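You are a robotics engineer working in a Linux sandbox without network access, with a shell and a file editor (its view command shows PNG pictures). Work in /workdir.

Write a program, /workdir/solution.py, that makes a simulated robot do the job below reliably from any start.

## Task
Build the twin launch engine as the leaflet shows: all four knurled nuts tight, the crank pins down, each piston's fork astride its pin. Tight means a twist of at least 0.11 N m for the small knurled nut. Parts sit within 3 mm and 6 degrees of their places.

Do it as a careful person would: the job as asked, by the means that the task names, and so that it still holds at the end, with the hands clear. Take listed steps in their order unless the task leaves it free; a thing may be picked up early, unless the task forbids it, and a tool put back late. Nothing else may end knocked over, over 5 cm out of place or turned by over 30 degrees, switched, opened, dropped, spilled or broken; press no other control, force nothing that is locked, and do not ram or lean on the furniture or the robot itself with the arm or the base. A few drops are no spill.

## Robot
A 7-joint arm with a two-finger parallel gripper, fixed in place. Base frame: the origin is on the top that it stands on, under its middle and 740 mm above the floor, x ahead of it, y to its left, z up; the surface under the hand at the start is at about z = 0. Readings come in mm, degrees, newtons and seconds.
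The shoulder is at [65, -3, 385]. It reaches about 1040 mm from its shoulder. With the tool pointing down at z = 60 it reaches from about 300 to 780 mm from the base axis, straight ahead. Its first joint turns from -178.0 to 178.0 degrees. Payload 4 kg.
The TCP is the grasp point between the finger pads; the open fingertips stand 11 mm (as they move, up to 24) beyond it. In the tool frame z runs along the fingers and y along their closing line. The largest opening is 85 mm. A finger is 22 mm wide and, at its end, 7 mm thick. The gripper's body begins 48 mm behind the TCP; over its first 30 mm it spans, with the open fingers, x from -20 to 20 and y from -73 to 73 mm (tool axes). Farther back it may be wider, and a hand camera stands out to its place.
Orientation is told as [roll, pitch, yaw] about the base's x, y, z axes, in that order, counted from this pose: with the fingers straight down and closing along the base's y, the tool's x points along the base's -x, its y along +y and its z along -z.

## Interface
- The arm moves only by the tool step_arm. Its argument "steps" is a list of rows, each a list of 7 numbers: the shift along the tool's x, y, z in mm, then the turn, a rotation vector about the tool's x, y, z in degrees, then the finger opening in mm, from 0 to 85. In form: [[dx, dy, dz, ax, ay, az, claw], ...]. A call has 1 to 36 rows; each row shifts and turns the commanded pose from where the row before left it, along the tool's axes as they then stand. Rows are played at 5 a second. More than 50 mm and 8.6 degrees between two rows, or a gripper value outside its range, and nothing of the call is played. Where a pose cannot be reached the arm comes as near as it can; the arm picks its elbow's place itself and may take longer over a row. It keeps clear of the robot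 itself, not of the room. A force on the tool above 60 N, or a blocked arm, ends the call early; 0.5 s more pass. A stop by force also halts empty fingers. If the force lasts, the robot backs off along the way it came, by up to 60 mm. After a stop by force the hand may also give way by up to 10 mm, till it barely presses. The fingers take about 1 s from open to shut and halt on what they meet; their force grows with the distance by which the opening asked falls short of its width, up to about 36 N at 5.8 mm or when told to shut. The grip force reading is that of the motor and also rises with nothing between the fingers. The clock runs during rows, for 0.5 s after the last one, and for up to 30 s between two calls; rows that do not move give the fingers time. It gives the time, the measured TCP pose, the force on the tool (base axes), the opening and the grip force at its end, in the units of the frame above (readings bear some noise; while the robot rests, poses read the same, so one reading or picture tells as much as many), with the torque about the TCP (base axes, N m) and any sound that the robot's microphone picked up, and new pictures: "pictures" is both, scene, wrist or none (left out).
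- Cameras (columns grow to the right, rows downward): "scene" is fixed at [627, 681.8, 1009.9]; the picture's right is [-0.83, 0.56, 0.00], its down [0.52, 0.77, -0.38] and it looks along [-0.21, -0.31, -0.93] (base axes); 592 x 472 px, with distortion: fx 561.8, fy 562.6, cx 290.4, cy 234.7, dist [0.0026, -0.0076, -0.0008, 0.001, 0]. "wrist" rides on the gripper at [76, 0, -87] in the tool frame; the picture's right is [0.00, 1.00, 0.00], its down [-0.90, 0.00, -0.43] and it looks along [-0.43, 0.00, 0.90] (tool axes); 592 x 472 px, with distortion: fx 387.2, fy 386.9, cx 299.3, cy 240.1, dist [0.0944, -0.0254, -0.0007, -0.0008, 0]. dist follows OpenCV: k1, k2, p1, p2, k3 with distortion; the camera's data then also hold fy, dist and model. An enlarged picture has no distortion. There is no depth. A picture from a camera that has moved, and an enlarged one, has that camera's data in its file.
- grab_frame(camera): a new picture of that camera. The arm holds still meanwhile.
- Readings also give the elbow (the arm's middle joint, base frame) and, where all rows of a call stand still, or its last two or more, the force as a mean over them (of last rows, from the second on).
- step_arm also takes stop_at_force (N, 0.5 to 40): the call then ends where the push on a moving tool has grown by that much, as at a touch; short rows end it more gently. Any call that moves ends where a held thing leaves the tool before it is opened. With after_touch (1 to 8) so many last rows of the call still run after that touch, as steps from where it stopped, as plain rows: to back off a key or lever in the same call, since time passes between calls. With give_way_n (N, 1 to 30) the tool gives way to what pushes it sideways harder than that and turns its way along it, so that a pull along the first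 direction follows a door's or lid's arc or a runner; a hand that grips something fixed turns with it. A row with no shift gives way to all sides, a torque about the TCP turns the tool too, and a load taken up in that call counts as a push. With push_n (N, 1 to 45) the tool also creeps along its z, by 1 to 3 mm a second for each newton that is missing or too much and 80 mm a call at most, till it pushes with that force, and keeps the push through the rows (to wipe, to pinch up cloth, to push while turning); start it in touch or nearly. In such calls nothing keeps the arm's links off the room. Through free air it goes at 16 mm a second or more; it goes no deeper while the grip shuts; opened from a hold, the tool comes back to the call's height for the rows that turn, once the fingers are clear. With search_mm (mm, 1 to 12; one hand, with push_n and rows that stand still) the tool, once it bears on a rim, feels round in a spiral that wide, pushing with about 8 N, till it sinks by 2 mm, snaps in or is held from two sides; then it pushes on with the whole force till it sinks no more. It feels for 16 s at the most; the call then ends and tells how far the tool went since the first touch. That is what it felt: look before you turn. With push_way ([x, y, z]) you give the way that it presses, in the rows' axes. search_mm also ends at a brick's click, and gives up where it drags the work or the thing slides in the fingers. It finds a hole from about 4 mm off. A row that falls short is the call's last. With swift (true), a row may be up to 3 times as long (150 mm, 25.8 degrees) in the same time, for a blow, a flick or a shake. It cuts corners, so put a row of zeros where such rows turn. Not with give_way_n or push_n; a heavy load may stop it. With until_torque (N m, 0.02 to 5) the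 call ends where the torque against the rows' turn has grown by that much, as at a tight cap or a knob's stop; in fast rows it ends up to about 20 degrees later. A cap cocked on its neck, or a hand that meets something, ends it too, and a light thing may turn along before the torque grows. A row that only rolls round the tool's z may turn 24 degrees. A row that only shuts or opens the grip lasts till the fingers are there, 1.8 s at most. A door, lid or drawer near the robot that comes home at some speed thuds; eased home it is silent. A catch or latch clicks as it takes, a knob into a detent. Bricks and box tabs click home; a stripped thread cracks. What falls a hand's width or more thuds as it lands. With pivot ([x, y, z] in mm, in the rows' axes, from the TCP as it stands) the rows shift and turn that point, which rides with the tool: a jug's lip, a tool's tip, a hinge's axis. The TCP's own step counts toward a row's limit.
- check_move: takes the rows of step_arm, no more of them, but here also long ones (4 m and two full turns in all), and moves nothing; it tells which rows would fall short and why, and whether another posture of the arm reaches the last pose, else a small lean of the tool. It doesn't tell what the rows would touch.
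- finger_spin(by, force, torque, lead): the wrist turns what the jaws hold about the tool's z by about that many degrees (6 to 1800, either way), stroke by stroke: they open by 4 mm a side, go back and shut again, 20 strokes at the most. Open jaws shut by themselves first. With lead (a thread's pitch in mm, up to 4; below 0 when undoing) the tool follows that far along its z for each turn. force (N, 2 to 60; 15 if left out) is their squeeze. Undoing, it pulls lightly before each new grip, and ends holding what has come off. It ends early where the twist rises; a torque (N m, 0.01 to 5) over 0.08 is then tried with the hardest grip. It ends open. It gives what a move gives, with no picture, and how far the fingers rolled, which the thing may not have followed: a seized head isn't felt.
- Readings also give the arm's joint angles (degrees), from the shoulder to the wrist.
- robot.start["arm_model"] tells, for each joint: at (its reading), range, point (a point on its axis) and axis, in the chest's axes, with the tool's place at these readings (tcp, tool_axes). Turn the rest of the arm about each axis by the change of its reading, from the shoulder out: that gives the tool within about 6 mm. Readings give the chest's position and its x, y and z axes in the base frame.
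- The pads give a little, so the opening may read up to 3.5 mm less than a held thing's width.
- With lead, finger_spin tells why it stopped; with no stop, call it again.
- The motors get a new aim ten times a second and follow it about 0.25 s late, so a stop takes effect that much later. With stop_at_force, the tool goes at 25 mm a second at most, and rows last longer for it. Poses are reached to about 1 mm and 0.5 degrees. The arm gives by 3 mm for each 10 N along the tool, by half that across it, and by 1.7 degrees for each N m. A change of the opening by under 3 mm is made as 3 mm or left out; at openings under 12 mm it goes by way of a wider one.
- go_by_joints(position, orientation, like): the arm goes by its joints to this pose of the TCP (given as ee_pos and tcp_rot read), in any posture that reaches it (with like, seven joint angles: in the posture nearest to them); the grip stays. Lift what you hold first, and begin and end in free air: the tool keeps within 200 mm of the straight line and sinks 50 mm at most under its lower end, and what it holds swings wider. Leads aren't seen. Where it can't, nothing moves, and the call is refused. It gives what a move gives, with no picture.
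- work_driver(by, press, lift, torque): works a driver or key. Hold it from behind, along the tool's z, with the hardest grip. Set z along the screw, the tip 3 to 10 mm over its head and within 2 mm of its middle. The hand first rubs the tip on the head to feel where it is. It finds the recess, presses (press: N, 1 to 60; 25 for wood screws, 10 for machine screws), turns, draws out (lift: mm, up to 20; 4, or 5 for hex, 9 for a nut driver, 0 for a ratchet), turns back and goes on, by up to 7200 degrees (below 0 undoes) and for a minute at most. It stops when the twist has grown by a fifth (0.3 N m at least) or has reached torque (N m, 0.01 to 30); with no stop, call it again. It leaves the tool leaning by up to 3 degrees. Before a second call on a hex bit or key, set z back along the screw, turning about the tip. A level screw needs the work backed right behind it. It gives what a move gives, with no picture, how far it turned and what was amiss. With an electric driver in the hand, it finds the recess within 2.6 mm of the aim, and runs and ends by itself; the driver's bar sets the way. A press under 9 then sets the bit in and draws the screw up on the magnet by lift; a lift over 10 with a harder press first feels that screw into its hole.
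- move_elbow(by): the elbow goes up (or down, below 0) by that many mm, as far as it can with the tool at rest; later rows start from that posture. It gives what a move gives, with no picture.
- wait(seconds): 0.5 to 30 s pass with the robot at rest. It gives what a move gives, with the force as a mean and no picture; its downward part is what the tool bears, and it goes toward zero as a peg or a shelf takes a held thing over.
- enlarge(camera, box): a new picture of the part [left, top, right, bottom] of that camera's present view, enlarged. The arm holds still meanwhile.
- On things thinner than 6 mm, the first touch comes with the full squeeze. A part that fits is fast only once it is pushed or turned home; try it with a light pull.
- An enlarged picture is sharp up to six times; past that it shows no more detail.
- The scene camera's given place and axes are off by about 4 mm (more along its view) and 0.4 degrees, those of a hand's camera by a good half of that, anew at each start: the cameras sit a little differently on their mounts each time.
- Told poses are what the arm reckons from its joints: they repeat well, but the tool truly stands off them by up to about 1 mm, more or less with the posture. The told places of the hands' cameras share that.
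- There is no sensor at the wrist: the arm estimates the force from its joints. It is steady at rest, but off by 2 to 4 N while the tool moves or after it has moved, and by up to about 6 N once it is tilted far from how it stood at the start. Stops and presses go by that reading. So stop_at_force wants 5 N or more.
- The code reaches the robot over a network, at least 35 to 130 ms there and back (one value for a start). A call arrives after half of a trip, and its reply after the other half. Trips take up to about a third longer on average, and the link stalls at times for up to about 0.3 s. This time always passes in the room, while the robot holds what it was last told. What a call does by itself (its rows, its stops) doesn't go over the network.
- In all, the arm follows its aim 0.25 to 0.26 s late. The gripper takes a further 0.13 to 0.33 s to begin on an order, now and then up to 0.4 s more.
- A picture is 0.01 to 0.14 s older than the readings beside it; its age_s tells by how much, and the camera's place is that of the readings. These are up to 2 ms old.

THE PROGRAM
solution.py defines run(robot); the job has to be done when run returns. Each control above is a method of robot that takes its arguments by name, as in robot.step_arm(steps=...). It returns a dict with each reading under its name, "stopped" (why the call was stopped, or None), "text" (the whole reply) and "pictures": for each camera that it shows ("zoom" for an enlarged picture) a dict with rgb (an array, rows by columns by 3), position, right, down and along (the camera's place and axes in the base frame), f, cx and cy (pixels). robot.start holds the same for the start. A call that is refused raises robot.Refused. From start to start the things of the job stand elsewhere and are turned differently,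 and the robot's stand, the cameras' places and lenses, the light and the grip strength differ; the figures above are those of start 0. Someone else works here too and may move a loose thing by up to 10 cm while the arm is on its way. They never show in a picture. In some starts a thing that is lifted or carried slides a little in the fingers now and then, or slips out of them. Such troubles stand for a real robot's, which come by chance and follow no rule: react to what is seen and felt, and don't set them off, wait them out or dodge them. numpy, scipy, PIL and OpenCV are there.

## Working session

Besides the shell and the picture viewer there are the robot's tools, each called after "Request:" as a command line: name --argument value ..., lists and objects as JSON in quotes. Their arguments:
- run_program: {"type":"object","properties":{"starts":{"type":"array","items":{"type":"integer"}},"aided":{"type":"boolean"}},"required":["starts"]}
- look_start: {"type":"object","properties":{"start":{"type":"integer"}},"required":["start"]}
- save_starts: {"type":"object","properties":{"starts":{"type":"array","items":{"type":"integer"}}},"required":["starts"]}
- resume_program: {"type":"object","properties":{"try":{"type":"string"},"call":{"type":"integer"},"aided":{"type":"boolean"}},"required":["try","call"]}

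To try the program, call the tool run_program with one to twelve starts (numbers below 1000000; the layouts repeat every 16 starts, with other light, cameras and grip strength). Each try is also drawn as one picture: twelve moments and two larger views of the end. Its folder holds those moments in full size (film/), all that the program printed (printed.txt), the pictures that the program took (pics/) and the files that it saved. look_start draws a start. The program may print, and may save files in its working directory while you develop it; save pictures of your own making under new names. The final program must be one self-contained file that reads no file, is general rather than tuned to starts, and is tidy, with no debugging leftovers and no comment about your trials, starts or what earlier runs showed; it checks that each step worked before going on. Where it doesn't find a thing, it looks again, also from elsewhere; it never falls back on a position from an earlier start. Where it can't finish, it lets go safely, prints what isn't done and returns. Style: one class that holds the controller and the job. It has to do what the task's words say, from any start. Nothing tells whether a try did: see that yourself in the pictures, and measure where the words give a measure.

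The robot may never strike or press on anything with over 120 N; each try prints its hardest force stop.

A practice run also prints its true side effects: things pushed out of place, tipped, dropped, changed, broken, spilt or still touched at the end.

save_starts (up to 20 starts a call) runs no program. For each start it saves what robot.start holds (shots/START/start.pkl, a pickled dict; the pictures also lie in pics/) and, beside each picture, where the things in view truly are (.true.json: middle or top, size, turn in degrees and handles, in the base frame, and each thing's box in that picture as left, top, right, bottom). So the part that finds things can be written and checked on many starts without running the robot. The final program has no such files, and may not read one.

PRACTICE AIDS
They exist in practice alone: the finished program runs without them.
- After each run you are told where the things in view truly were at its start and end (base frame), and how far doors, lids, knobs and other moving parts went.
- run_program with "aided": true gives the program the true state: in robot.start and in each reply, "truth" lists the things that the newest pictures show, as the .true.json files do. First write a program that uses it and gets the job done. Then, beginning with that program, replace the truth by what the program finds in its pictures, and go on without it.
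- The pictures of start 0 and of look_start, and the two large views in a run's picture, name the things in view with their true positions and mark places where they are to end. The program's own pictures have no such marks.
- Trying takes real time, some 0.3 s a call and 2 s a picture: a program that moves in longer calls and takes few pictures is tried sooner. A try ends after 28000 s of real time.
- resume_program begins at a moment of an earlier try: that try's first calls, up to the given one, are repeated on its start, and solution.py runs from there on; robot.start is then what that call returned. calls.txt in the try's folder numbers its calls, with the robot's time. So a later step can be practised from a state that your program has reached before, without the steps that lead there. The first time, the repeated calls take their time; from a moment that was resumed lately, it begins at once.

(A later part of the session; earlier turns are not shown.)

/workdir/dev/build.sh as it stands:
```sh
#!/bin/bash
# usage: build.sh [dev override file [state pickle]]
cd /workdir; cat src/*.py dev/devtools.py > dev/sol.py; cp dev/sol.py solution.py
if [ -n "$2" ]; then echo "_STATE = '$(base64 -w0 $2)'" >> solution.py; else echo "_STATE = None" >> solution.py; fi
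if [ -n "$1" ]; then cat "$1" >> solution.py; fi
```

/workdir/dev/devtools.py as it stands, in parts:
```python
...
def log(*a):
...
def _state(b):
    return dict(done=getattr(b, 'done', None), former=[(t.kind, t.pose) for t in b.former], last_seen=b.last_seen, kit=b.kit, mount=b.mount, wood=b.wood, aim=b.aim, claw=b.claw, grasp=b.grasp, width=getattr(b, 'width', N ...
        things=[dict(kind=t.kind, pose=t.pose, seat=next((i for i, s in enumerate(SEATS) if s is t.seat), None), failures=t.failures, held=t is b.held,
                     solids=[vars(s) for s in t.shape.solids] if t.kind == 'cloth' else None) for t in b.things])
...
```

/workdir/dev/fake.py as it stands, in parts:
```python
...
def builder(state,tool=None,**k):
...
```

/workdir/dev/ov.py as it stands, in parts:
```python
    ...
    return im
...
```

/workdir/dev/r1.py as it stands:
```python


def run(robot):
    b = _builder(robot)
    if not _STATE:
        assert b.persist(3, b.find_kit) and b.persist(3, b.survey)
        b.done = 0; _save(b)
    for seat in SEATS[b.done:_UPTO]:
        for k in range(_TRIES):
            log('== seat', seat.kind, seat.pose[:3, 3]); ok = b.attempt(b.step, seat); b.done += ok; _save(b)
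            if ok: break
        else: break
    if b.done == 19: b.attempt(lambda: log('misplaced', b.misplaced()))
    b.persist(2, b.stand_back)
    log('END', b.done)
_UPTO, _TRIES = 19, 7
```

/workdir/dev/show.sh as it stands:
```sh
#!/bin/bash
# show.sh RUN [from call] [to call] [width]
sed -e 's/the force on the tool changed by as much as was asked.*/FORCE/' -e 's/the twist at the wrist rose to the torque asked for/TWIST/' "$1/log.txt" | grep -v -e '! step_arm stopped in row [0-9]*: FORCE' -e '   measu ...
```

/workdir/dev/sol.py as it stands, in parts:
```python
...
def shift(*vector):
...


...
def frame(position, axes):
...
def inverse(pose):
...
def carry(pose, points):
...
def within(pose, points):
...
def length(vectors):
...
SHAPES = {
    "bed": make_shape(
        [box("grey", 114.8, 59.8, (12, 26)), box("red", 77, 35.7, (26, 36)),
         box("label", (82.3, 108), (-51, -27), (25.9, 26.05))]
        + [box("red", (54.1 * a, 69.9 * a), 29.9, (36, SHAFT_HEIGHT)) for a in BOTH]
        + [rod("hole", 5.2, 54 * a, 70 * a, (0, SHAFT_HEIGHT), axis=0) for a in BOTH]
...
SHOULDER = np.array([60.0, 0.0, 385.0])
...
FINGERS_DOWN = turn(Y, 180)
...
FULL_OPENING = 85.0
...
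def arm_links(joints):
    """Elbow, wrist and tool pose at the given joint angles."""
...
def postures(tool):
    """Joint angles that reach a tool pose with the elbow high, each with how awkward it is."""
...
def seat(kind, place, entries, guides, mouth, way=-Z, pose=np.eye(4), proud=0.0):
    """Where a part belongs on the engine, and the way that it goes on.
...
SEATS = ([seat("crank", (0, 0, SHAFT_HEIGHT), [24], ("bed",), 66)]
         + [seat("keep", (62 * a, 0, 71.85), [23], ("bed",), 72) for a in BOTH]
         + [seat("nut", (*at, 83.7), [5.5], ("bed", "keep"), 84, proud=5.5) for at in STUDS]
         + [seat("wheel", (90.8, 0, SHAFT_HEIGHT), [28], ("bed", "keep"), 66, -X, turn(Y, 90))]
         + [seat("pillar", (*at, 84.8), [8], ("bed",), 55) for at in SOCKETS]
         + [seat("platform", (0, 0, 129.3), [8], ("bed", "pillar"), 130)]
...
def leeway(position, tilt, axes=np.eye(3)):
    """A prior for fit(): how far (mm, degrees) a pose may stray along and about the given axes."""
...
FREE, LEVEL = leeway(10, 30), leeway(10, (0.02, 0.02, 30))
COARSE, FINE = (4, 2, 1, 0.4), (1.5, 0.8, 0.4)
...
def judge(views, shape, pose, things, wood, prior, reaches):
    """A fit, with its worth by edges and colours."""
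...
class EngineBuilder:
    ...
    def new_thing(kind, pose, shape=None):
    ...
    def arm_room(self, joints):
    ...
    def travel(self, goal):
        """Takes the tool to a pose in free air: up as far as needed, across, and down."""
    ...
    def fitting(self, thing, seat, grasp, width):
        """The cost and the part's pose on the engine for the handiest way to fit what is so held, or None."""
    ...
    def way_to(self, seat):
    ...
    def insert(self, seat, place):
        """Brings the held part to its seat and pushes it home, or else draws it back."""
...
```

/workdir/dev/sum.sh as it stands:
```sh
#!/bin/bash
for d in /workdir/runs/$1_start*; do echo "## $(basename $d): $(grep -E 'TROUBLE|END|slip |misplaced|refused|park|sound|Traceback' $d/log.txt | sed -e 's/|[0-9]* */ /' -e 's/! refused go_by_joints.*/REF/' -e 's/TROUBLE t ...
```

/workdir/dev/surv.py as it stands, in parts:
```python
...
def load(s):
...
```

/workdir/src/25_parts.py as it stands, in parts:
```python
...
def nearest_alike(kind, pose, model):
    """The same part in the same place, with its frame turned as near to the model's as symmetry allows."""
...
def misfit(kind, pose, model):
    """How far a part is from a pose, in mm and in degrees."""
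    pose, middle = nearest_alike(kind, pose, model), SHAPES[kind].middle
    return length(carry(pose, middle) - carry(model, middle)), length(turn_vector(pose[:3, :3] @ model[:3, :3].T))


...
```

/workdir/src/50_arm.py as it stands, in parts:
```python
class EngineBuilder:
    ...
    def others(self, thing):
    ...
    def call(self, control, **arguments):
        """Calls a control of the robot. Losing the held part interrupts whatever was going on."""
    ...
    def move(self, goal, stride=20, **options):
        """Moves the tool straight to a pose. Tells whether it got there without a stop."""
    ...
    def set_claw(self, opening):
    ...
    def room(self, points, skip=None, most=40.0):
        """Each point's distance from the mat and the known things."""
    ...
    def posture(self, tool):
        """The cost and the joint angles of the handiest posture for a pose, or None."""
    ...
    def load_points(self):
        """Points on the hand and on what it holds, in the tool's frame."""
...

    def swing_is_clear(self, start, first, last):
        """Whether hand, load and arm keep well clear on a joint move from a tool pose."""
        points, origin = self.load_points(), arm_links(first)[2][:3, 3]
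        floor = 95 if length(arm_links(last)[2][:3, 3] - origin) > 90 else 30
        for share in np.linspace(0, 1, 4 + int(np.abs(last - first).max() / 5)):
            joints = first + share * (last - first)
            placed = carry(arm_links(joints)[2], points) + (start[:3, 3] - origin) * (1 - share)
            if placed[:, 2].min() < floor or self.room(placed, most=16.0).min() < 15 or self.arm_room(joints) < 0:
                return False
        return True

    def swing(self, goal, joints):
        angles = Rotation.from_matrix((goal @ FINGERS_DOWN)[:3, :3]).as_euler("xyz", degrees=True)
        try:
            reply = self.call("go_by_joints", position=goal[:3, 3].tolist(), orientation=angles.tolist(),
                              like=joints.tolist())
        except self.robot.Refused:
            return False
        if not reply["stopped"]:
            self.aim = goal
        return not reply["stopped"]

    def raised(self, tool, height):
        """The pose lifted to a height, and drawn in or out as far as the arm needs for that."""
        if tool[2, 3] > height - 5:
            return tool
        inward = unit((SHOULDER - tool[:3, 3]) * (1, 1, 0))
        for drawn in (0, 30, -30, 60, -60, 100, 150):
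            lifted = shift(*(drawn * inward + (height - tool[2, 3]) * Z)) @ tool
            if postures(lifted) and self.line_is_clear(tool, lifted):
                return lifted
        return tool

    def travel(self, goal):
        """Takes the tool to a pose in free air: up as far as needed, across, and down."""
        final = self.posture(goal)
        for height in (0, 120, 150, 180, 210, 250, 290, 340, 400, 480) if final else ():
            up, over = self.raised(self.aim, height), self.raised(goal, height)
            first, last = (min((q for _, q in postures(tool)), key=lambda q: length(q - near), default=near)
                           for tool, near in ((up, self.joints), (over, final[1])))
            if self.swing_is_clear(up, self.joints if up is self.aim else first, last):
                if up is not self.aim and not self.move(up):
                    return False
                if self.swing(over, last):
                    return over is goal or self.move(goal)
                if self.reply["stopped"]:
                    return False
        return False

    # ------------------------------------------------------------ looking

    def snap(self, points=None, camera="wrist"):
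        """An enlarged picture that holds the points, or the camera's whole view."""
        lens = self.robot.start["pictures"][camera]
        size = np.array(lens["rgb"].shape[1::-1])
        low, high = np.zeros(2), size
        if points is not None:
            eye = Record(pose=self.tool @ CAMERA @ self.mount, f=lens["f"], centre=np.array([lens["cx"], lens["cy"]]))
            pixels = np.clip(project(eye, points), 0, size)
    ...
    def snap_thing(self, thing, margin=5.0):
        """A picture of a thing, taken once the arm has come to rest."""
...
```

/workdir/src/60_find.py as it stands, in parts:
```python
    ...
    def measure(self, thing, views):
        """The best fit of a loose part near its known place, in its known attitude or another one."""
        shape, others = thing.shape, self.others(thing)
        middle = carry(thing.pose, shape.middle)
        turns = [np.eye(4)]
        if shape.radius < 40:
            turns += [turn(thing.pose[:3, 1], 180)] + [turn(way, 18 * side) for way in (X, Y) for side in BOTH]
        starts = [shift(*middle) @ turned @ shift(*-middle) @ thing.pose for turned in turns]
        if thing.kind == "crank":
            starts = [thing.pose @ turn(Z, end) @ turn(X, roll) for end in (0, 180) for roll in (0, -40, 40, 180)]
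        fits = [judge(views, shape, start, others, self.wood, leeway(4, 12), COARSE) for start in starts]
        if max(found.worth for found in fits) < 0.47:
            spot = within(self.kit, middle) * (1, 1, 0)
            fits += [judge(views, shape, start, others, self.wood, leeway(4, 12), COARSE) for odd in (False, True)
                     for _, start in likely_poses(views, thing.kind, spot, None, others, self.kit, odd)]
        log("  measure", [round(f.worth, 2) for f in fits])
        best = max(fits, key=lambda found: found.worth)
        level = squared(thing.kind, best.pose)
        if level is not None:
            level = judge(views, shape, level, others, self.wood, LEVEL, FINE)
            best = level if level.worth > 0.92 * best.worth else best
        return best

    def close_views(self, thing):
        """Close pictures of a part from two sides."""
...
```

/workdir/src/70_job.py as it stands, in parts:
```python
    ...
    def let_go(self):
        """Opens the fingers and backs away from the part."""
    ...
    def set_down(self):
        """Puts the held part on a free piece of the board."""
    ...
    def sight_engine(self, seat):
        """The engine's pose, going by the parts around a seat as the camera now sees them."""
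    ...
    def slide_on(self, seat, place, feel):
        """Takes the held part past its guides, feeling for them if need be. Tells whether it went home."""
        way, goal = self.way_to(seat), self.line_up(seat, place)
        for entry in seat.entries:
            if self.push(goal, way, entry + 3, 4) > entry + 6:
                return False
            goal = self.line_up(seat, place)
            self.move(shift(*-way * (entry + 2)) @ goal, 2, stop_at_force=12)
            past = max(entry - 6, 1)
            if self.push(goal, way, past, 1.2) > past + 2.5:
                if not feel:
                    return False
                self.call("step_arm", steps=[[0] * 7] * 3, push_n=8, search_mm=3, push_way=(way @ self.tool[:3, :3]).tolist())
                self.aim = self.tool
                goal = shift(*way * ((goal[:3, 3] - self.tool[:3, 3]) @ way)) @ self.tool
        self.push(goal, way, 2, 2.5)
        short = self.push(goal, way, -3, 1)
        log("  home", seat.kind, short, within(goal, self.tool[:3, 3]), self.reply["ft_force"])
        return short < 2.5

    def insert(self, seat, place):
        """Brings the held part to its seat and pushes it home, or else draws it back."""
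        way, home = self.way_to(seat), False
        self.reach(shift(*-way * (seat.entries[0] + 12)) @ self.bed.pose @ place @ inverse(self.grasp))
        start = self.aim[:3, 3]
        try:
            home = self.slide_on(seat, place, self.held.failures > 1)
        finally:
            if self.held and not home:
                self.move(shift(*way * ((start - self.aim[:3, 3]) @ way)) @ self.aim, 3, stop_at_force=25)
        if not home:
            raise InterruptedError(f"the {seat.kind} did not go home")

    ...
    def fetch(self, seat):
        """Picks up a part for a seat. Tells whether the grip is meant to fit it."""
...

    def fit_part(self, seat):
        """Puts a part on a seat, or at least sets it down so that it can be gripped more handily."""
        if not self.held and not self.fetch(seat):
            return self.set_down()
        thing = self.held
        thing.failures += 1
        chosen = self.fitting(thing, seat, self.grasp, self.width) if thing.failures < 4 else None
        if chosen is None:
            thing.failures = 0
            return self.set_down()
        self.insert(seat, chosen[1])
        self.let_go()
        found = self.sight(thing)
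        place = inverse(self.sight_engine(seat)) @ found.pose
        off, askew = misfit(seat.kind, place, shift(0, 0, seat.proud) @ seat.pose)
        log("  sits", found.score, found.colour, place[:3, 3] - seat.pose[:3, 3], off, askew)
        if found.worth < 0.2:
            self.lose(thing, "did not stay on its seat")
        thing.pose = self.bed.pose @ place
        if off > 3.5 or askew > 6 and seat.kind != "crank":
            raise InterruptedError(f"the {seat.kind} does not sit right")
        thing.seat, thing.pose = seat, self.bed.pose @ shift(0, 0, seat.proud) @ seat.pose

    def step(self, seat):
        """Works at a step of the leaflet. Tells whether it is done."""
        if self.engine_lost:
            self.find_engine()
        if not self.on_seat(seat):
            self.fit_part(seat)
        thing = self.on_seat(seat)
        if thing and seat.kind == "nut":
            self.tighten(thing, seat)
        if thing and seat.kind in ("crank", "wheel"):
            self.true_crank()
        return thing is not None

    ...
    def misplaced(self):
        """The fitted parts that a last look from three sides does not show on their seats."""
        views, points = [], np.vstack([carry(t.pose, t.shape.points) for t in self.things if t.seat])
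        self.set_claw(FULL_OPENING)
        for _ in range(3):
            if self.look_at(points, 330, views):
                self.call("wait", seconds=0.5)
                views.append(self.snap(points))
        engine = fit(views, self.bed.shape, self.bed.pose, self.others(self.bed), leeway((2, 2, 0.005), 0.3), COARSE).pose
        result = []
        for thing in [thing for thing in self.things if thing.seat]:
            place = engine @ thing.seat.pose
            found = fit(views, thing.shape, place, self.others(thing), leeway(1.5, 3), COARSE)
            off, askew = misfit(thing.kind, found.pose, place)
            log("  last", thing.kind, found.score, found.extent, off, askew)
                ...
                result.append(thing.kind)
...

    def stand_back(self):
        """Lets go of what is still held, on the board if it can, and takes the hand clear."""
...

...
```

Request:
resume_program --try "runs/032_start4" --call 120

```text
start 4: the program ran to its end; ended at 234 s after 4 calls; force stops 0; side effects: lt keep0 is still touched; picture: runs/033_start4/film.png
truly, at the start (base frame, mm): bright twin crank middle [660.0, 61.0, 30.0], turned 135.0 degrees; brass bearing keep middle [883.0, -195.0, 18.0], turned -18.0 degrees; brass bearing keep middle [832.0, -324.0, 8.0], turned -41.0 degrees; maroon disc wheel middle [466.0, 131.0, 48.0], turned 147.0 degrees; turned pillar middle [771.0, -116.0, 61.0], turned 135.0 degrees; turned pillar middle [736.0, -152.0, 61.0], turned 135.0 degrees; turned pillar middle [738.0, -83.0, 61.0], turned 135.0 degrees; turned pillar middle [703.0, -119.0, 61.0], turned 135.0 degrees; maroon cylinder platform middle [707.0, -264.0, 24.0], turned 135.0 degrees; lagged cylinder middle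 [565.0, 216.0, 38.0], turned -135.0 degrees; fork-ended piston middle [389.0, 64.0, 87.0], turned 135.0 degrees; brass gland head middle [449.0, -85.0, 23.0], turned -55.0 degrees; lagged cylinder middle [406.0, 288.0, 38.0], turned -91.0 degrees; fork-ended piston middle [325.0, 127.0, 87.0], turned 135.0 degrees; brass gland head middle [288.0, 181.0, 23.0], turned 46.0 degrees; small knurled nut middle [760.0, -211.0, 18.0], turned 7.0 degrees
truly, at the end (base frame, mm): bright twin crank middle [553.0, -30.0, 62.0], turned 135.0 degrees; brass bearing keep middle [607.0, -83.0, 222.0], turned -45.0 degrees; brass bearing keep middle [832.0, -324.0, 8.0], turned -41.0 degrees; maroon disc wheel middle [466.0, 131.0, 48.0], turned 147.0 degrees; turned pillar middle [771.0, -116.0, 61.0], turned 135.0 degrees; turned pillar middle [736.0, -152.0, 61.0], turned 135.0 degrees; turned pillar middle [738.0, -83.0, 61.0], turned 135.0 degrees; turned pillar middle [703.0, -119.0, 61.0], turned 135.0 degrees; maroon cylinder platform middle [707.0, -264.0, 24.0], turned 135.0 degrees; lagged cylinder middle [565.0, 216.0, 38.0], turned -135.0 degrees; fork-ended piston middle [389.0, 64.0, 87.0], turned 135.0 degrees; brass gland head middle [449.0, -85.0, 23.0], turned -55.0 degrees; lagged cylinder middle [406.0, 288.0, 38.0], turned -91.0 degrees; fork-ended piston middle [325.0, 127.0, 87.0], turned 135.0 degrees; brass gland head middle [288.0, 181.0, 23.0], turned 46.0 degrees; small knurled nut middle [760.0, -211.0, 18.0], turned 7.0 degrees
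```

```bash
cd /workdir && cut -c1-1500 runs/033_start4/log.txt
```

```text
123|54 joints [-12.10 52.1 0.80 18.40 2.50 79.7 -5.70] [821.0 -180.5 479.7] ([-12.08 52.0 -0.00 18.74 3.25 79.5 -5.99] [-8.64 52.5 21.9 18.74 -17.07 80.0 -2.25])
123|54 time: 228.8
ee_pos: [821.0, -180.5, 479.7]
tcp_rot: [0.1, 29.9, 161.7]
ft_force: [-1.0, -0.1, -2.0]
mean force: [-0.99, -0.23, -1.98]
ft_torque: [0.08, -0.16, -0.1]
opening: 58.0
finger_force: 43.9
joint angles: [-12.1, 52.1, 0.8, 18.4, 2.5, 79.7, -5.7]
elbow: [384.1, -75.1, 643.1]
chest position: [-0.2, 0.0, 384.9]
chest axes: [[1.0, 0.0, 0.0], [0.0, 1.0, 0.0], [0.0, 0.0, 1.0]]
124|56 nolike ok [33.9 37.0 40.9 110.1 9.00 16.30 -57.2]
124|56 {'at': [12.9, 30.58, -26.4, 93.82, 15.27, 59.21, 136.08], 'range': [[-175.0, 175.0], [-126.0, 126.0], [-175.0, 175.0], [2.0, 145.0], [-175.0, 175.0], [-117.0, 117.0], [-175.0, 175.0]], 'point': [[60.0, 0.0, -128.3], [61.2, -5.2, 0.0], [167.0, 12.4, 181.1], [267.7, 41.4, 363.7], [392.8, 170.7, 258.4], [458.1, 234.1, 204.2], [458.0, 234.2, 36.7]], 'axis': [[0.0, 0.0, 1.0], [-0.2232, 0.9748, 0.0], [-0.496, -0.1136, -0.8609], [-0.573, 0.7877, 0.2262], [-0.618, -0.5966, 0.512], [-0.6946, 0.7194, 0.0], [0.0002, 0.0001, 1.0]], 'slides': [False, False, False, False, False, False, False], 'tcp': [458.0, 234.1, -105.3], 'tool_axes': [[-1.0, -0.0012, 0.0002], [-0.0012, 1.0, -0.0001], [-0.0002, -0.0001, -1.0]]}
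```

```bash
cd /workdir && export OMP_NUM_THREADS=1 && cat > /tmp/t5.py <<'E'
import sys; sys.path.insert(0,'/workdir/dev')
from fake import *
f='/workdir/runs/032_start5/state_0831.pkl'; s=pickle.load(open(f,'rb')); seat=SEATS[13]
for c,q in postures(s['aim']):
    b=builder(f,s['aim'],joints=q); b.opening=b.robot.o=b.width
    ch=b.fitting(b.held,seat,b.grasp,b.width)
    goal=shift(*-b.way_to(seat)*(seat.entries[0]+12))@b.bed.pose@ch[1]@inverse(b.grasp)
    print(round(c,1),q.round(),round(b.arm_room(q)),b.travel(goal),b.robot.trace)
print([ (round(c,1),q.round()) for c,q in postures(goal)])
E
python3 /tmp/t5.py
```

```text
1.6 [ 25.  58. -49. 138. -86. -37. -62.] 30 True [('step', array([183., 240., 290.])), ('swing', array([388., 413., 290.]), array([  77.,   61.,   -0.,  138.,  -49., -103.,  -14.])), ('step', array([388., 413., 188.]))]
1.7 [ 93.  58.  49. 138.  87. -43. 123.] 30 False []
1.7 [ 93.  58.  49. 138. -93.  43. -57.] 30 False []
1.7 [ 25.  58. -49. 138.  94.  37. 118.] 30 False []
1.7 [ 79.  49.  27. 138.  84. -23. 126.] 30 False []
1.8 [ 79.  49.  27. 138. -96.  23. -54.] 30 True [('step', array([183., 240., 480.])), ('swing', array([388., 413., 480.]), array([ 77.,  22.,  -0., 138., -49., -76.,  15.])), ('step', array([388., 413., 188.]))]
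2.1 [ 40.  49. -27. 138. -82. -17. -67.] 30 True [('step', array([183., 240., 290.])), ('swing', array([388., 413., 290.]), array([  77.,   61.,   -0.,  138.,  -49., -103.,  -14.])), ('step', array([388., 413., 188.]))]
2.4 [ 40.  49. -27. 138.  98.  17. 113.] 30 False []
3.0 [ 59.  46.  -0. 138.  54.  -4. 157.] 30 False []
3.5 [  59.   46.   -0.  138. -126.    4.  -23.] 30 True [('step', array([183., 240., 290.])), ('swing', array([388., 413., 290.]), array([  77.,   61.,   -0.,  138.,  -49., -103.,  -14.])), ('step', array([388., 413., 188.]))]
[(np.float64(0.2), array([  77.,   79.,   -0.,  129.,  -51., -108.,  -21.])), (np.float64(0.8), array([ 92.,  81.,  16., 129., -56., -93., -33.])), (np.float64(1.3), array([105.,  87.,  31., 129., -58., -76., -44.])), (np.float64(2.0), array([ 77.,  79.,  -0., 129., 129., 108., 159.])), (np.float64(2.2), array([ 92.,  81.,  16., 129., 124.,  93., 147.])), (np.float64(2.5), array([105.,  87.,  31., 129., 122.,  76., 136.]))]
```

```bash
cd /workdir && dev/show.sh runs/032_start4 235 400 | grep -v -e refused -e 'free way' | uniq -f1 | cut -c1-120; grep last runs/032_start12/log.txt | cut -d' ' -f4- | tr '\n' ';'
```

```text
235 == seat keep [62.0 0.00 71.8]
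244 inspect keep 2 [243.7 -130.4 20.8] 90.00 0.60 0.86 (0.95 0.26)
244 plan (9.66 True 57.70 69.70 45.00)
250   pre 0.56 0.64 [1.52 -0.59 -0.00]
252   closed 58.00 57.70 43.90
255   hand 58.00 0.46 0.88 (0 5 20) [-0.58 0.20 4.72] [-0.03 16.33 0.09]
261 == seat keep [62.0 0.00 71.8]
261   park [257.2 -118.2 34.6] 1.33
265   hand 58.00 0.58 0.83 (0 0 0) [0.71 0.11 -1.93] [-0.43 -6.51 0.10]
269 == seat keep [62.0 0.00 71.8]
278 inspect keep 2 [246.8 -127.4 17.82] 0.00 0.66 0.92 (3.06 5.31)
278 plan (2.69 True 15.70 27.70 0.00)
282   pre 0.63 0.93 [0.49 -0.28 0.00]
284   closed 16.00 15.70 44.70
287   hand 16.00 0.68 0.98 (0 0 0) [-0.33 0.50 -0.00] [0.04 -0.59 -0.52]
292   hand 16.00 0.67 0.97 (0 0 0) [0.29 -0.02 -0.31] [0.15 0.27 0.20]
293   guide 0.41 801.10 [-0.73 0.32 0.00]
296   hand 16.00 0.66 0.97 (0 0 0) [-0.09 -0.00 0.09] [-0.00 -0.06 0.05]
297   guide 0.41 746.53 [-0.73 0.56 0.00]
301   stop [0.33 0.25 -0.08] (-2.10 0.70 2.20)
301   home keep 0.08 [0.33 0.25 -0.08] (-2.10 0.70 2.20)
306   guide 0.41 807.56 [-0.70 0.17 0.00]
306   sits 0.66 0.85 [-0.35 -2.19 2.91] 3.64 1.12
306 TROUBLE the keep does not sit right
306 == seat keep [62.0 0.00 71.8]
313 inspect keep 2 [61.5 0.19 72.4] 0.00 0.65 0.79 (3.30 1.12)
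313 plan (1.53 True 57.70 69.70 0.00)
317   pre 0.58 0.66 [-0.22 -0.47 0.00]
319   closed 58.00 57.70 43.70
322   hand 58.00 0.64 0.71 (0 0 0) [0.15 0.79 -0.19] [0.26 -0.47 -0.08]
327   hand 58.00 0.68 0.73 (0 0 0) [-0.05 -0.01 0.04] [0.11 -0.10 0.12]
328   guide 0.53 958.51 [-0.01 0.32 0.00]
331   hand 58.00 0.64 0.69 (0 0 0) [-0.07 -0.02 0.09] [0.15 -0.13 0.10]
332   guide 0.53 882.47 [-0.07 0.26 -0.00]
336   stop [0.42 -0.26 -0.93] (-0.20 -0.10 1.60)
336   home keep 0.93 [0.42 -0.26 -0.93] (-0.20 -0.10 1.60)
341   guide 0.48 1038.51 [-0.03 0.23 -0.00]
341   sits 0.62 0.67 [-0.67 -0.29 1.48] 1.66 0.83
341 == seat nut [-62.0 -21.0 83.7]
352 inspect nut 2 [-194.0 2.84 18.51] 0.00 0.51 0.91 (0.51 1.42)
352 plan (0.76 True 16.90 28.90 0.00)
358   pre 0.55 0.99 [0.38 -0.42 -0.00]
360   closed 16.80 16.90 45.00
363   hand 16.80 0.59 0.95 (0 0 0) [-0.74 0.52 0.88] [0.09 0.39 -0.00]
368   hand 16.80 0.52 0.97 (0 0 0) [0.03 0.05 -0.04] [-0.03 0.32 0.00]
369   guide 0.37 1849.96 [-0.48 0.62 0.00]
372   hand 16.80 0.52 0.97 (0 0 0) [0.01 0.01 -0.03] [-0.02 -0.15 0.00]
373   guide 0.40 1618.17 [-0.38 0.25 0.00]
376 TROUBLE the nut did not go home
376 == seat nut [-62.0 -21.0 83.7]
381   hand 16.80 0.54 0.97 (0 0 0) [-0.03 0.00 0.04] [-0.02 -0.09 0.00]
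382   guide 0.38 1868.63 [-0.78 0.37 0.00]
385   hand 16.80 0.53 0.96 (0 0 0) [-0.02 -0.00 0.02] [0.01 -0.05 -0.00]
386   guide 0.39 1631.62 [-0.57 0.29 0.00]
389    ! step_arm the tool went since the first touch: [-0.9, -0.3, -4.3] | stopped in row 3: it sank and bears again, o
391   stop [0.20 0.10 0.48] (-0.80 -0.70 1.70)
391   home nut -0.49 [0.20 0.10 0.48] (-0.80 -0.70 1.70)
396   guide 0.39 1798.49 [-0.79 0.39 0.00]
396   sits 0.47 1.00 [-0.11 0.48 5.76] 0.56 0.69
last pillar 0.55 141.27 0.30 0.26;last pillar 0.57 151.79 0.23 0.24;last pillar 0.60 110.63 0.49 0.38;last pillar 0.62 154.23 0.33 0.19;last piston 0.52 195.35 0.72 0.80;last piston 0.53 210.64 0.70 6.01;last platform 0.66 1403.76 0.25 0.22;last crank 0.52 786.04 0.44 2.26;last wheel 0.48 1239.39 0.44 0.17;last cylinder 0.50 1483.70 0.77 0.31;last cylinder 0.46 1404.29 0.56 0.11;last keep 0.50 612.39 2.36 1.46;last keep 0.55 385.96 0.93 6.77;last head 0.55 1175.12 0.49 0.41;last head 0.54 1240.71 0.43 0.45;last nut 0.66 228.48 0.46 1.15;last nut 0.53 203.57 0.41 0.36;last nut 0.63 187.53 0.43 1.09;last nut 0.52 109.18 2.73 1.06;
```

```bash
cd /workdir && export OMP_NUM_THREADS=1 OPENBLAS_NUM_THREADS=1 && python3 - <<'E'
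p='src/50_arm.py'; s=open(p).read()
a=s.index('    def swing_is_clear('); b=s.index('    def raised(')
s=s[:a]+'''    def swing_is_clear(self, start, first, last):
        """Whether hand, load and arm keep well clear on a joint move from a tool pose."""
        points, origin = self.load_points(), arm_links(first)[2][:3, 3]
        floor = 95 if length(arm_links(last)[2][:3, 3] - origin) > 90 else 30
        least = min(0, self.arm_room(first) - 2)
        for share in np.linspace(0, 1, 4 + int(np.abs(last - first).max() / 5)):
            joints = first + share * (last - first)
            placed = carry(arm_links(joints)[2], points) + (start[:3, 3] - origin) * (1 - share)
            if placed[:, 2].min() < floor or self.room(placed, most=16.0).min() < 15 or self.arm_room(joints) < least:
                return False
        return True

    def swing(self, goal, joints, halvings=2):
        """A joint move. One that the robot refuses as too wide is made in halves."""
        angles = Rotation.from_matrix((goal @ FINGERS_DOWN)[:3, :3]).as_euler("xyz", degrees=True)
        try:
            reply = self.call("go_by_joints", position=goal[:3, 3].tolist(), orientation=angles.tolist(),
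                              like=joints.tolist())
        except self.robot.Refused:
            log("  ref", halvings, self.joints.round(), joints.round())
            half = (self.joints + joints) / 2
            return (halvings > 0 and self.swing_is_clear(self.tool, self.joints, joints)
                    and self.swing(arm_links(half)[2], half, halvings - 1) and self.swing(goal, joints, halvings - 1))
        if reply["stopped"]:
            raise InterruptedError("the arm met something on its way")
        self.aim = goal
        return True

'''+s[b:]
a=s.index('    def travel('); b=s.index('    # ------------------------------------------------------------ looking')
s=s[:a]+'''    def travel(self, goal):
        """Takes the tool to a pose in free air: up as far as needed, across, and down.

        Where no single joint move gets across, it goes by way of a posture high over the table.
        """
        final = self.posture(goal)
        routes = [(None, height) for height in (0, 120, 150, 180, 210, 250, 290, 340)]
        routes += itertools.product((0.5, 0, 1, None), (150, 250, 340, 420))
        for detour, height in routes if final else ():
            up, over = self.raised(self.aim, height), self.raised(goal, height)
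            first, last = (min((q for _, q in postures(tool)), key=lambda q: length(q - near), default=near)
                           for tool, near in ((up, self.joints), (over, final[1])))
            stops = [(up, self.joints if up is self.aim else first), (over, last)]
            if detour is not None:
                x, y, _ = (1 - detour) * up[:3, 3] + detour * over[:3, 3] - SHOULDER
                high = np.array([np.degrees(np.arctan2(y, x)), 15, 0, 85, 0, 75, (first[6] + last[6]) / 2])
                stops.insert(1, (arm_links(high)[2], high))
            if all(self.swing_is_clear(*start, end[1]) for start, end in zip(stops, stops[1:])):
                if up is not self.aim and not self.move(up):
                    return False
                if all(self.swing_is_clear(self.tool, self.joints, q) and self.swing(tool, q) for tool, q in stops[1:]):
                    return over is goal or self.move(goal)
        return False

'''+s[b:]
open(p,'w').write(s)

p='src/25_parts.py'; s=open(p).read()
s=s.replace("pose, middle = nearest_alike(kind, pose, model), SHAPES[kind].middle\n","pose, middle = nearest_alike(kind, pose, model), SHAPES[kind].middle * (kind != \"crank\")\n")
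open(p,'w').write(s)

p='src/60_find.py'; s=open(p).read()
s=s.replace('''        if level is not None:
            level = judge(views, shape, level, others, self.wood, LEVEL, FINE)
''','''        if level is not None:
            in_slot = thing.kind == "piston" and level[2, 2] > 0.9
            level = frame(level[:3, 3], self.kit[:3, :3]) if in_slot else level
            level = judge(views, shape, level, others, self.wood, leeway(10, 0.02) if in_slot else LEVEL, FINE)
''')
s=s.replace("best = level if level.worth > 0.92 * best.worth else best","best = level if level.worth > (0.8 if in_slot else 0.92) * best.worth else best")
open(p,'w').write(s)

p='src/70_job.py'; s=open(p).read()
s=s.replace("        return short < 2.5\n","        return short < np.clip(entry / 3, 3.5, 6)\n")
a=s.index('    def fit_part('); b=s.index('    def step(')
s=s[:a]+'''    def sits(self, thing, place, views):
        """Whether the pictures show a part at its place, and not just near it."""
        there, near = (judge(views, thing.shape, start, self.others(thing), self.wood, leeway(2, 3), reaches)
                       for start, reaches in ((place, FINE), (thing.pose, COARSE)))
        best = there if there.worth > 0.88 * near.worth else near
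        off, askew = misfit(thing.kind, best.pose, place)
        log("  sits", best.worth, best.colour, within(place @ inverse(thing.seat.pose if thing.seat else place), best.pose[:3, 3] - place[:3, 3]) if 0 else best.pose[:3, 3] - place[:3, 3], off, askew, there.worth, near.worth, best.extent)
        return best.worth > 0.2 and off < 3.5 and (askew < 6 or thing.kind == "crank")

    def fit_part(self, seat):
        """Puts a part on a seat, or at least sets it down so that it can be gripped more handily."""
        if not self.held and not self.fetch(seat):
            return self.set_down()
        thing, place = self.held, shift(0, 0, seat.proud) @ seat.pose
        thing.failures += 1
        chosen = self.fitting(thing, seat, self.grasp, self.width) if thing.failures < 4 else None
        if chosen is None:
            thing.failures = 0
            return self.set_down()
        self.insert(seat, chosen[1])
        self.let_go()
        view = self.snap_thing(thing, 7)
        if not self.sits(thing, self.sight_engine(seat) @ place, [view]):
            self.set_claw(FULL_OPENING)
            if not self.sits(thing, self.bed.pose @ place, self.close_views(thing)):
                raise InterruptedError(f"the {seat.kind} does not sit right")
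        thing.seat, thing.pose = seat, self.bed.pose @ place

'''+s[b:]
s=s.replace('within(place @ inverse(thing.seat.pose if thing.seat else place), best.pose[:3, 3] - place[:3, 3]) if 0 else ','')
a=s.index('        result = []\n        for thing in [thing for thing in self.things if thing.seat]:'); b=s.index('    def stand_back(')
s=s[:a]+'''        return [t.kind for t in self.things if t.seat and not self.sits(t, engine @ t.seat.pose, views)]

'''+s[b:]
open(p,'w').write(s)
p='dev/devtools.py'; s=open(p).read()
s=s.replace("return dict(done=","return dict(joints=b.joints, opening=b.opening, done=")
open(p,'w').write(s)
E
dev/build.sh dev/r1.py; python3 /tmp/t5.py | cut -c1-260
```

```text
1.6 [ 25.  58. -49. 138. -86. -37. -62.] 30 True [('step', array([183., 240., 290.])), ('swing', array([388., 413., 290.]), array([  77.,   61.,   -0.,  138.,  -49., -103.,  -14.])), ('step', array([388., 413., 188.]))]
1.7 [ 93.  58.  49. 138.  87. -43. 123.] 30 True [('step', array([183., 240., 250.])), ('swing', array([388., 413., 250.]), array([  77.,   68.,   -0.,  135.,  -50., -106.,  -18.])), ('step', array([388., 413., 188.]))]
1.7 [ 93.  58.  49. 138. -93.  43. -57.] 30 True [('step', array([183., 240., 250.])), ('swing', array([388., 413., 250.]), array([  77.,   68.,   -0.,  135.,  -50., -106.,  -18.])), ('step', array([388., 413., 188.]))]
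1.7 [ 25.  58. -49. 138.  94.  37. 118.] 30 True [('step', array([183., 240., 340.])), ('swing', array([388., 413., 340.]), array([ 77.,  51.,   0., 140., -48., -97.,  -8.])), ('step', array([388., 413., 188.]))]
1.7 [ 79.  49.  27. 138.  84. -23. 126.] 30 True [('step', array([183., 240., 250.])), ('swing', array([388., 413., 250.]), array([  77.,   68.,   -0.,  135.,  -50., -106.,  -18.])), ('step', array([388., 413., 188.]))]
1.8 [ 79.  49.  27. 138. -96.  23. -54.] 30 True [('step', array([183., 240., 250.])), ('swing', array([388., 413., 250.]), array([  77.,   68.,   -0.,  135.,  -50., -106.,  -18.])), ('step', array([388., 413., 188.]))]
2.1 [ 40.  49. -27. 138. -82. -17. -67.] 30 True [('step', array([183., 240., 290.])), ('swing', array([388., 413., 290.]), array([  77.,   61.,   -0.,  138.,  -49., -103.,  -14.])), ('step', array([388., 413., 188.]))]
2.4 [ 40.  49. -27. 138.  98.  17. 113.] 30 True [('step', array([183., 240., 340.])), ('swing', array([388., 413., 340.]), array([ 77.,  51.,   0., 140., -48., -97.,  -8.])), ('step', array([388., 413., 188.]))]
3.0 [ 59.  46.  -0. 138.  54.  -4. 157.] 30 True [('step', array([183., 240., 250.])), ('swing', array([388., 413., 250.]), array([  77.,   68.,   -0.,  135.,  -50., -106.,  -18.])), ('step', array([388., 413., 188.]))]
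3.5 [  59.   46.   -0.  138. -126.    4.  -23.] 30 True [('step', array([183., 240., 290.])), ('swing', array([388., 413., 290.]), array([  77.,   61.,   -0.,  138.,  -49., -103.,  -14.])), ('step', array([388., 413., 188.]))]
[(np.float64(0.2), array([  77.,   79.,   -0.,  129.,  -51., -108.,  -21.])), (np.float64(0.8), array([ 92.,  81.,  16., 129., -56., -93., -33.])), (np.float64(1.3), array([105.,  87.,  31., 129., -58., -76., -44.])), (np.float64(2.0), array([ 77.,  79.,  -0.,
```

```bash
cd /workdir && python3 - <<'E'
p='src/70_job.py'; s=open(p).read()
s=s.replace('''        self.insert(seat, chosen[1])
        self.let_go()
''','''        self.insert(seat, chosen[1])
        self.let_go()
        thing.failures = 0
''')
s=s.replace('''        start = self.aim[:3, 3]
        try:''','''        start = self.aim[:3, 3]
        self.former.append(self.new_thing(seat.kind, self.bed.pose @ place))
        try:''')
open(p,'w').write(s)
E
dev/build.sh dev/r1.py; python3 -c "import solution"
```

```text
(no output)
```

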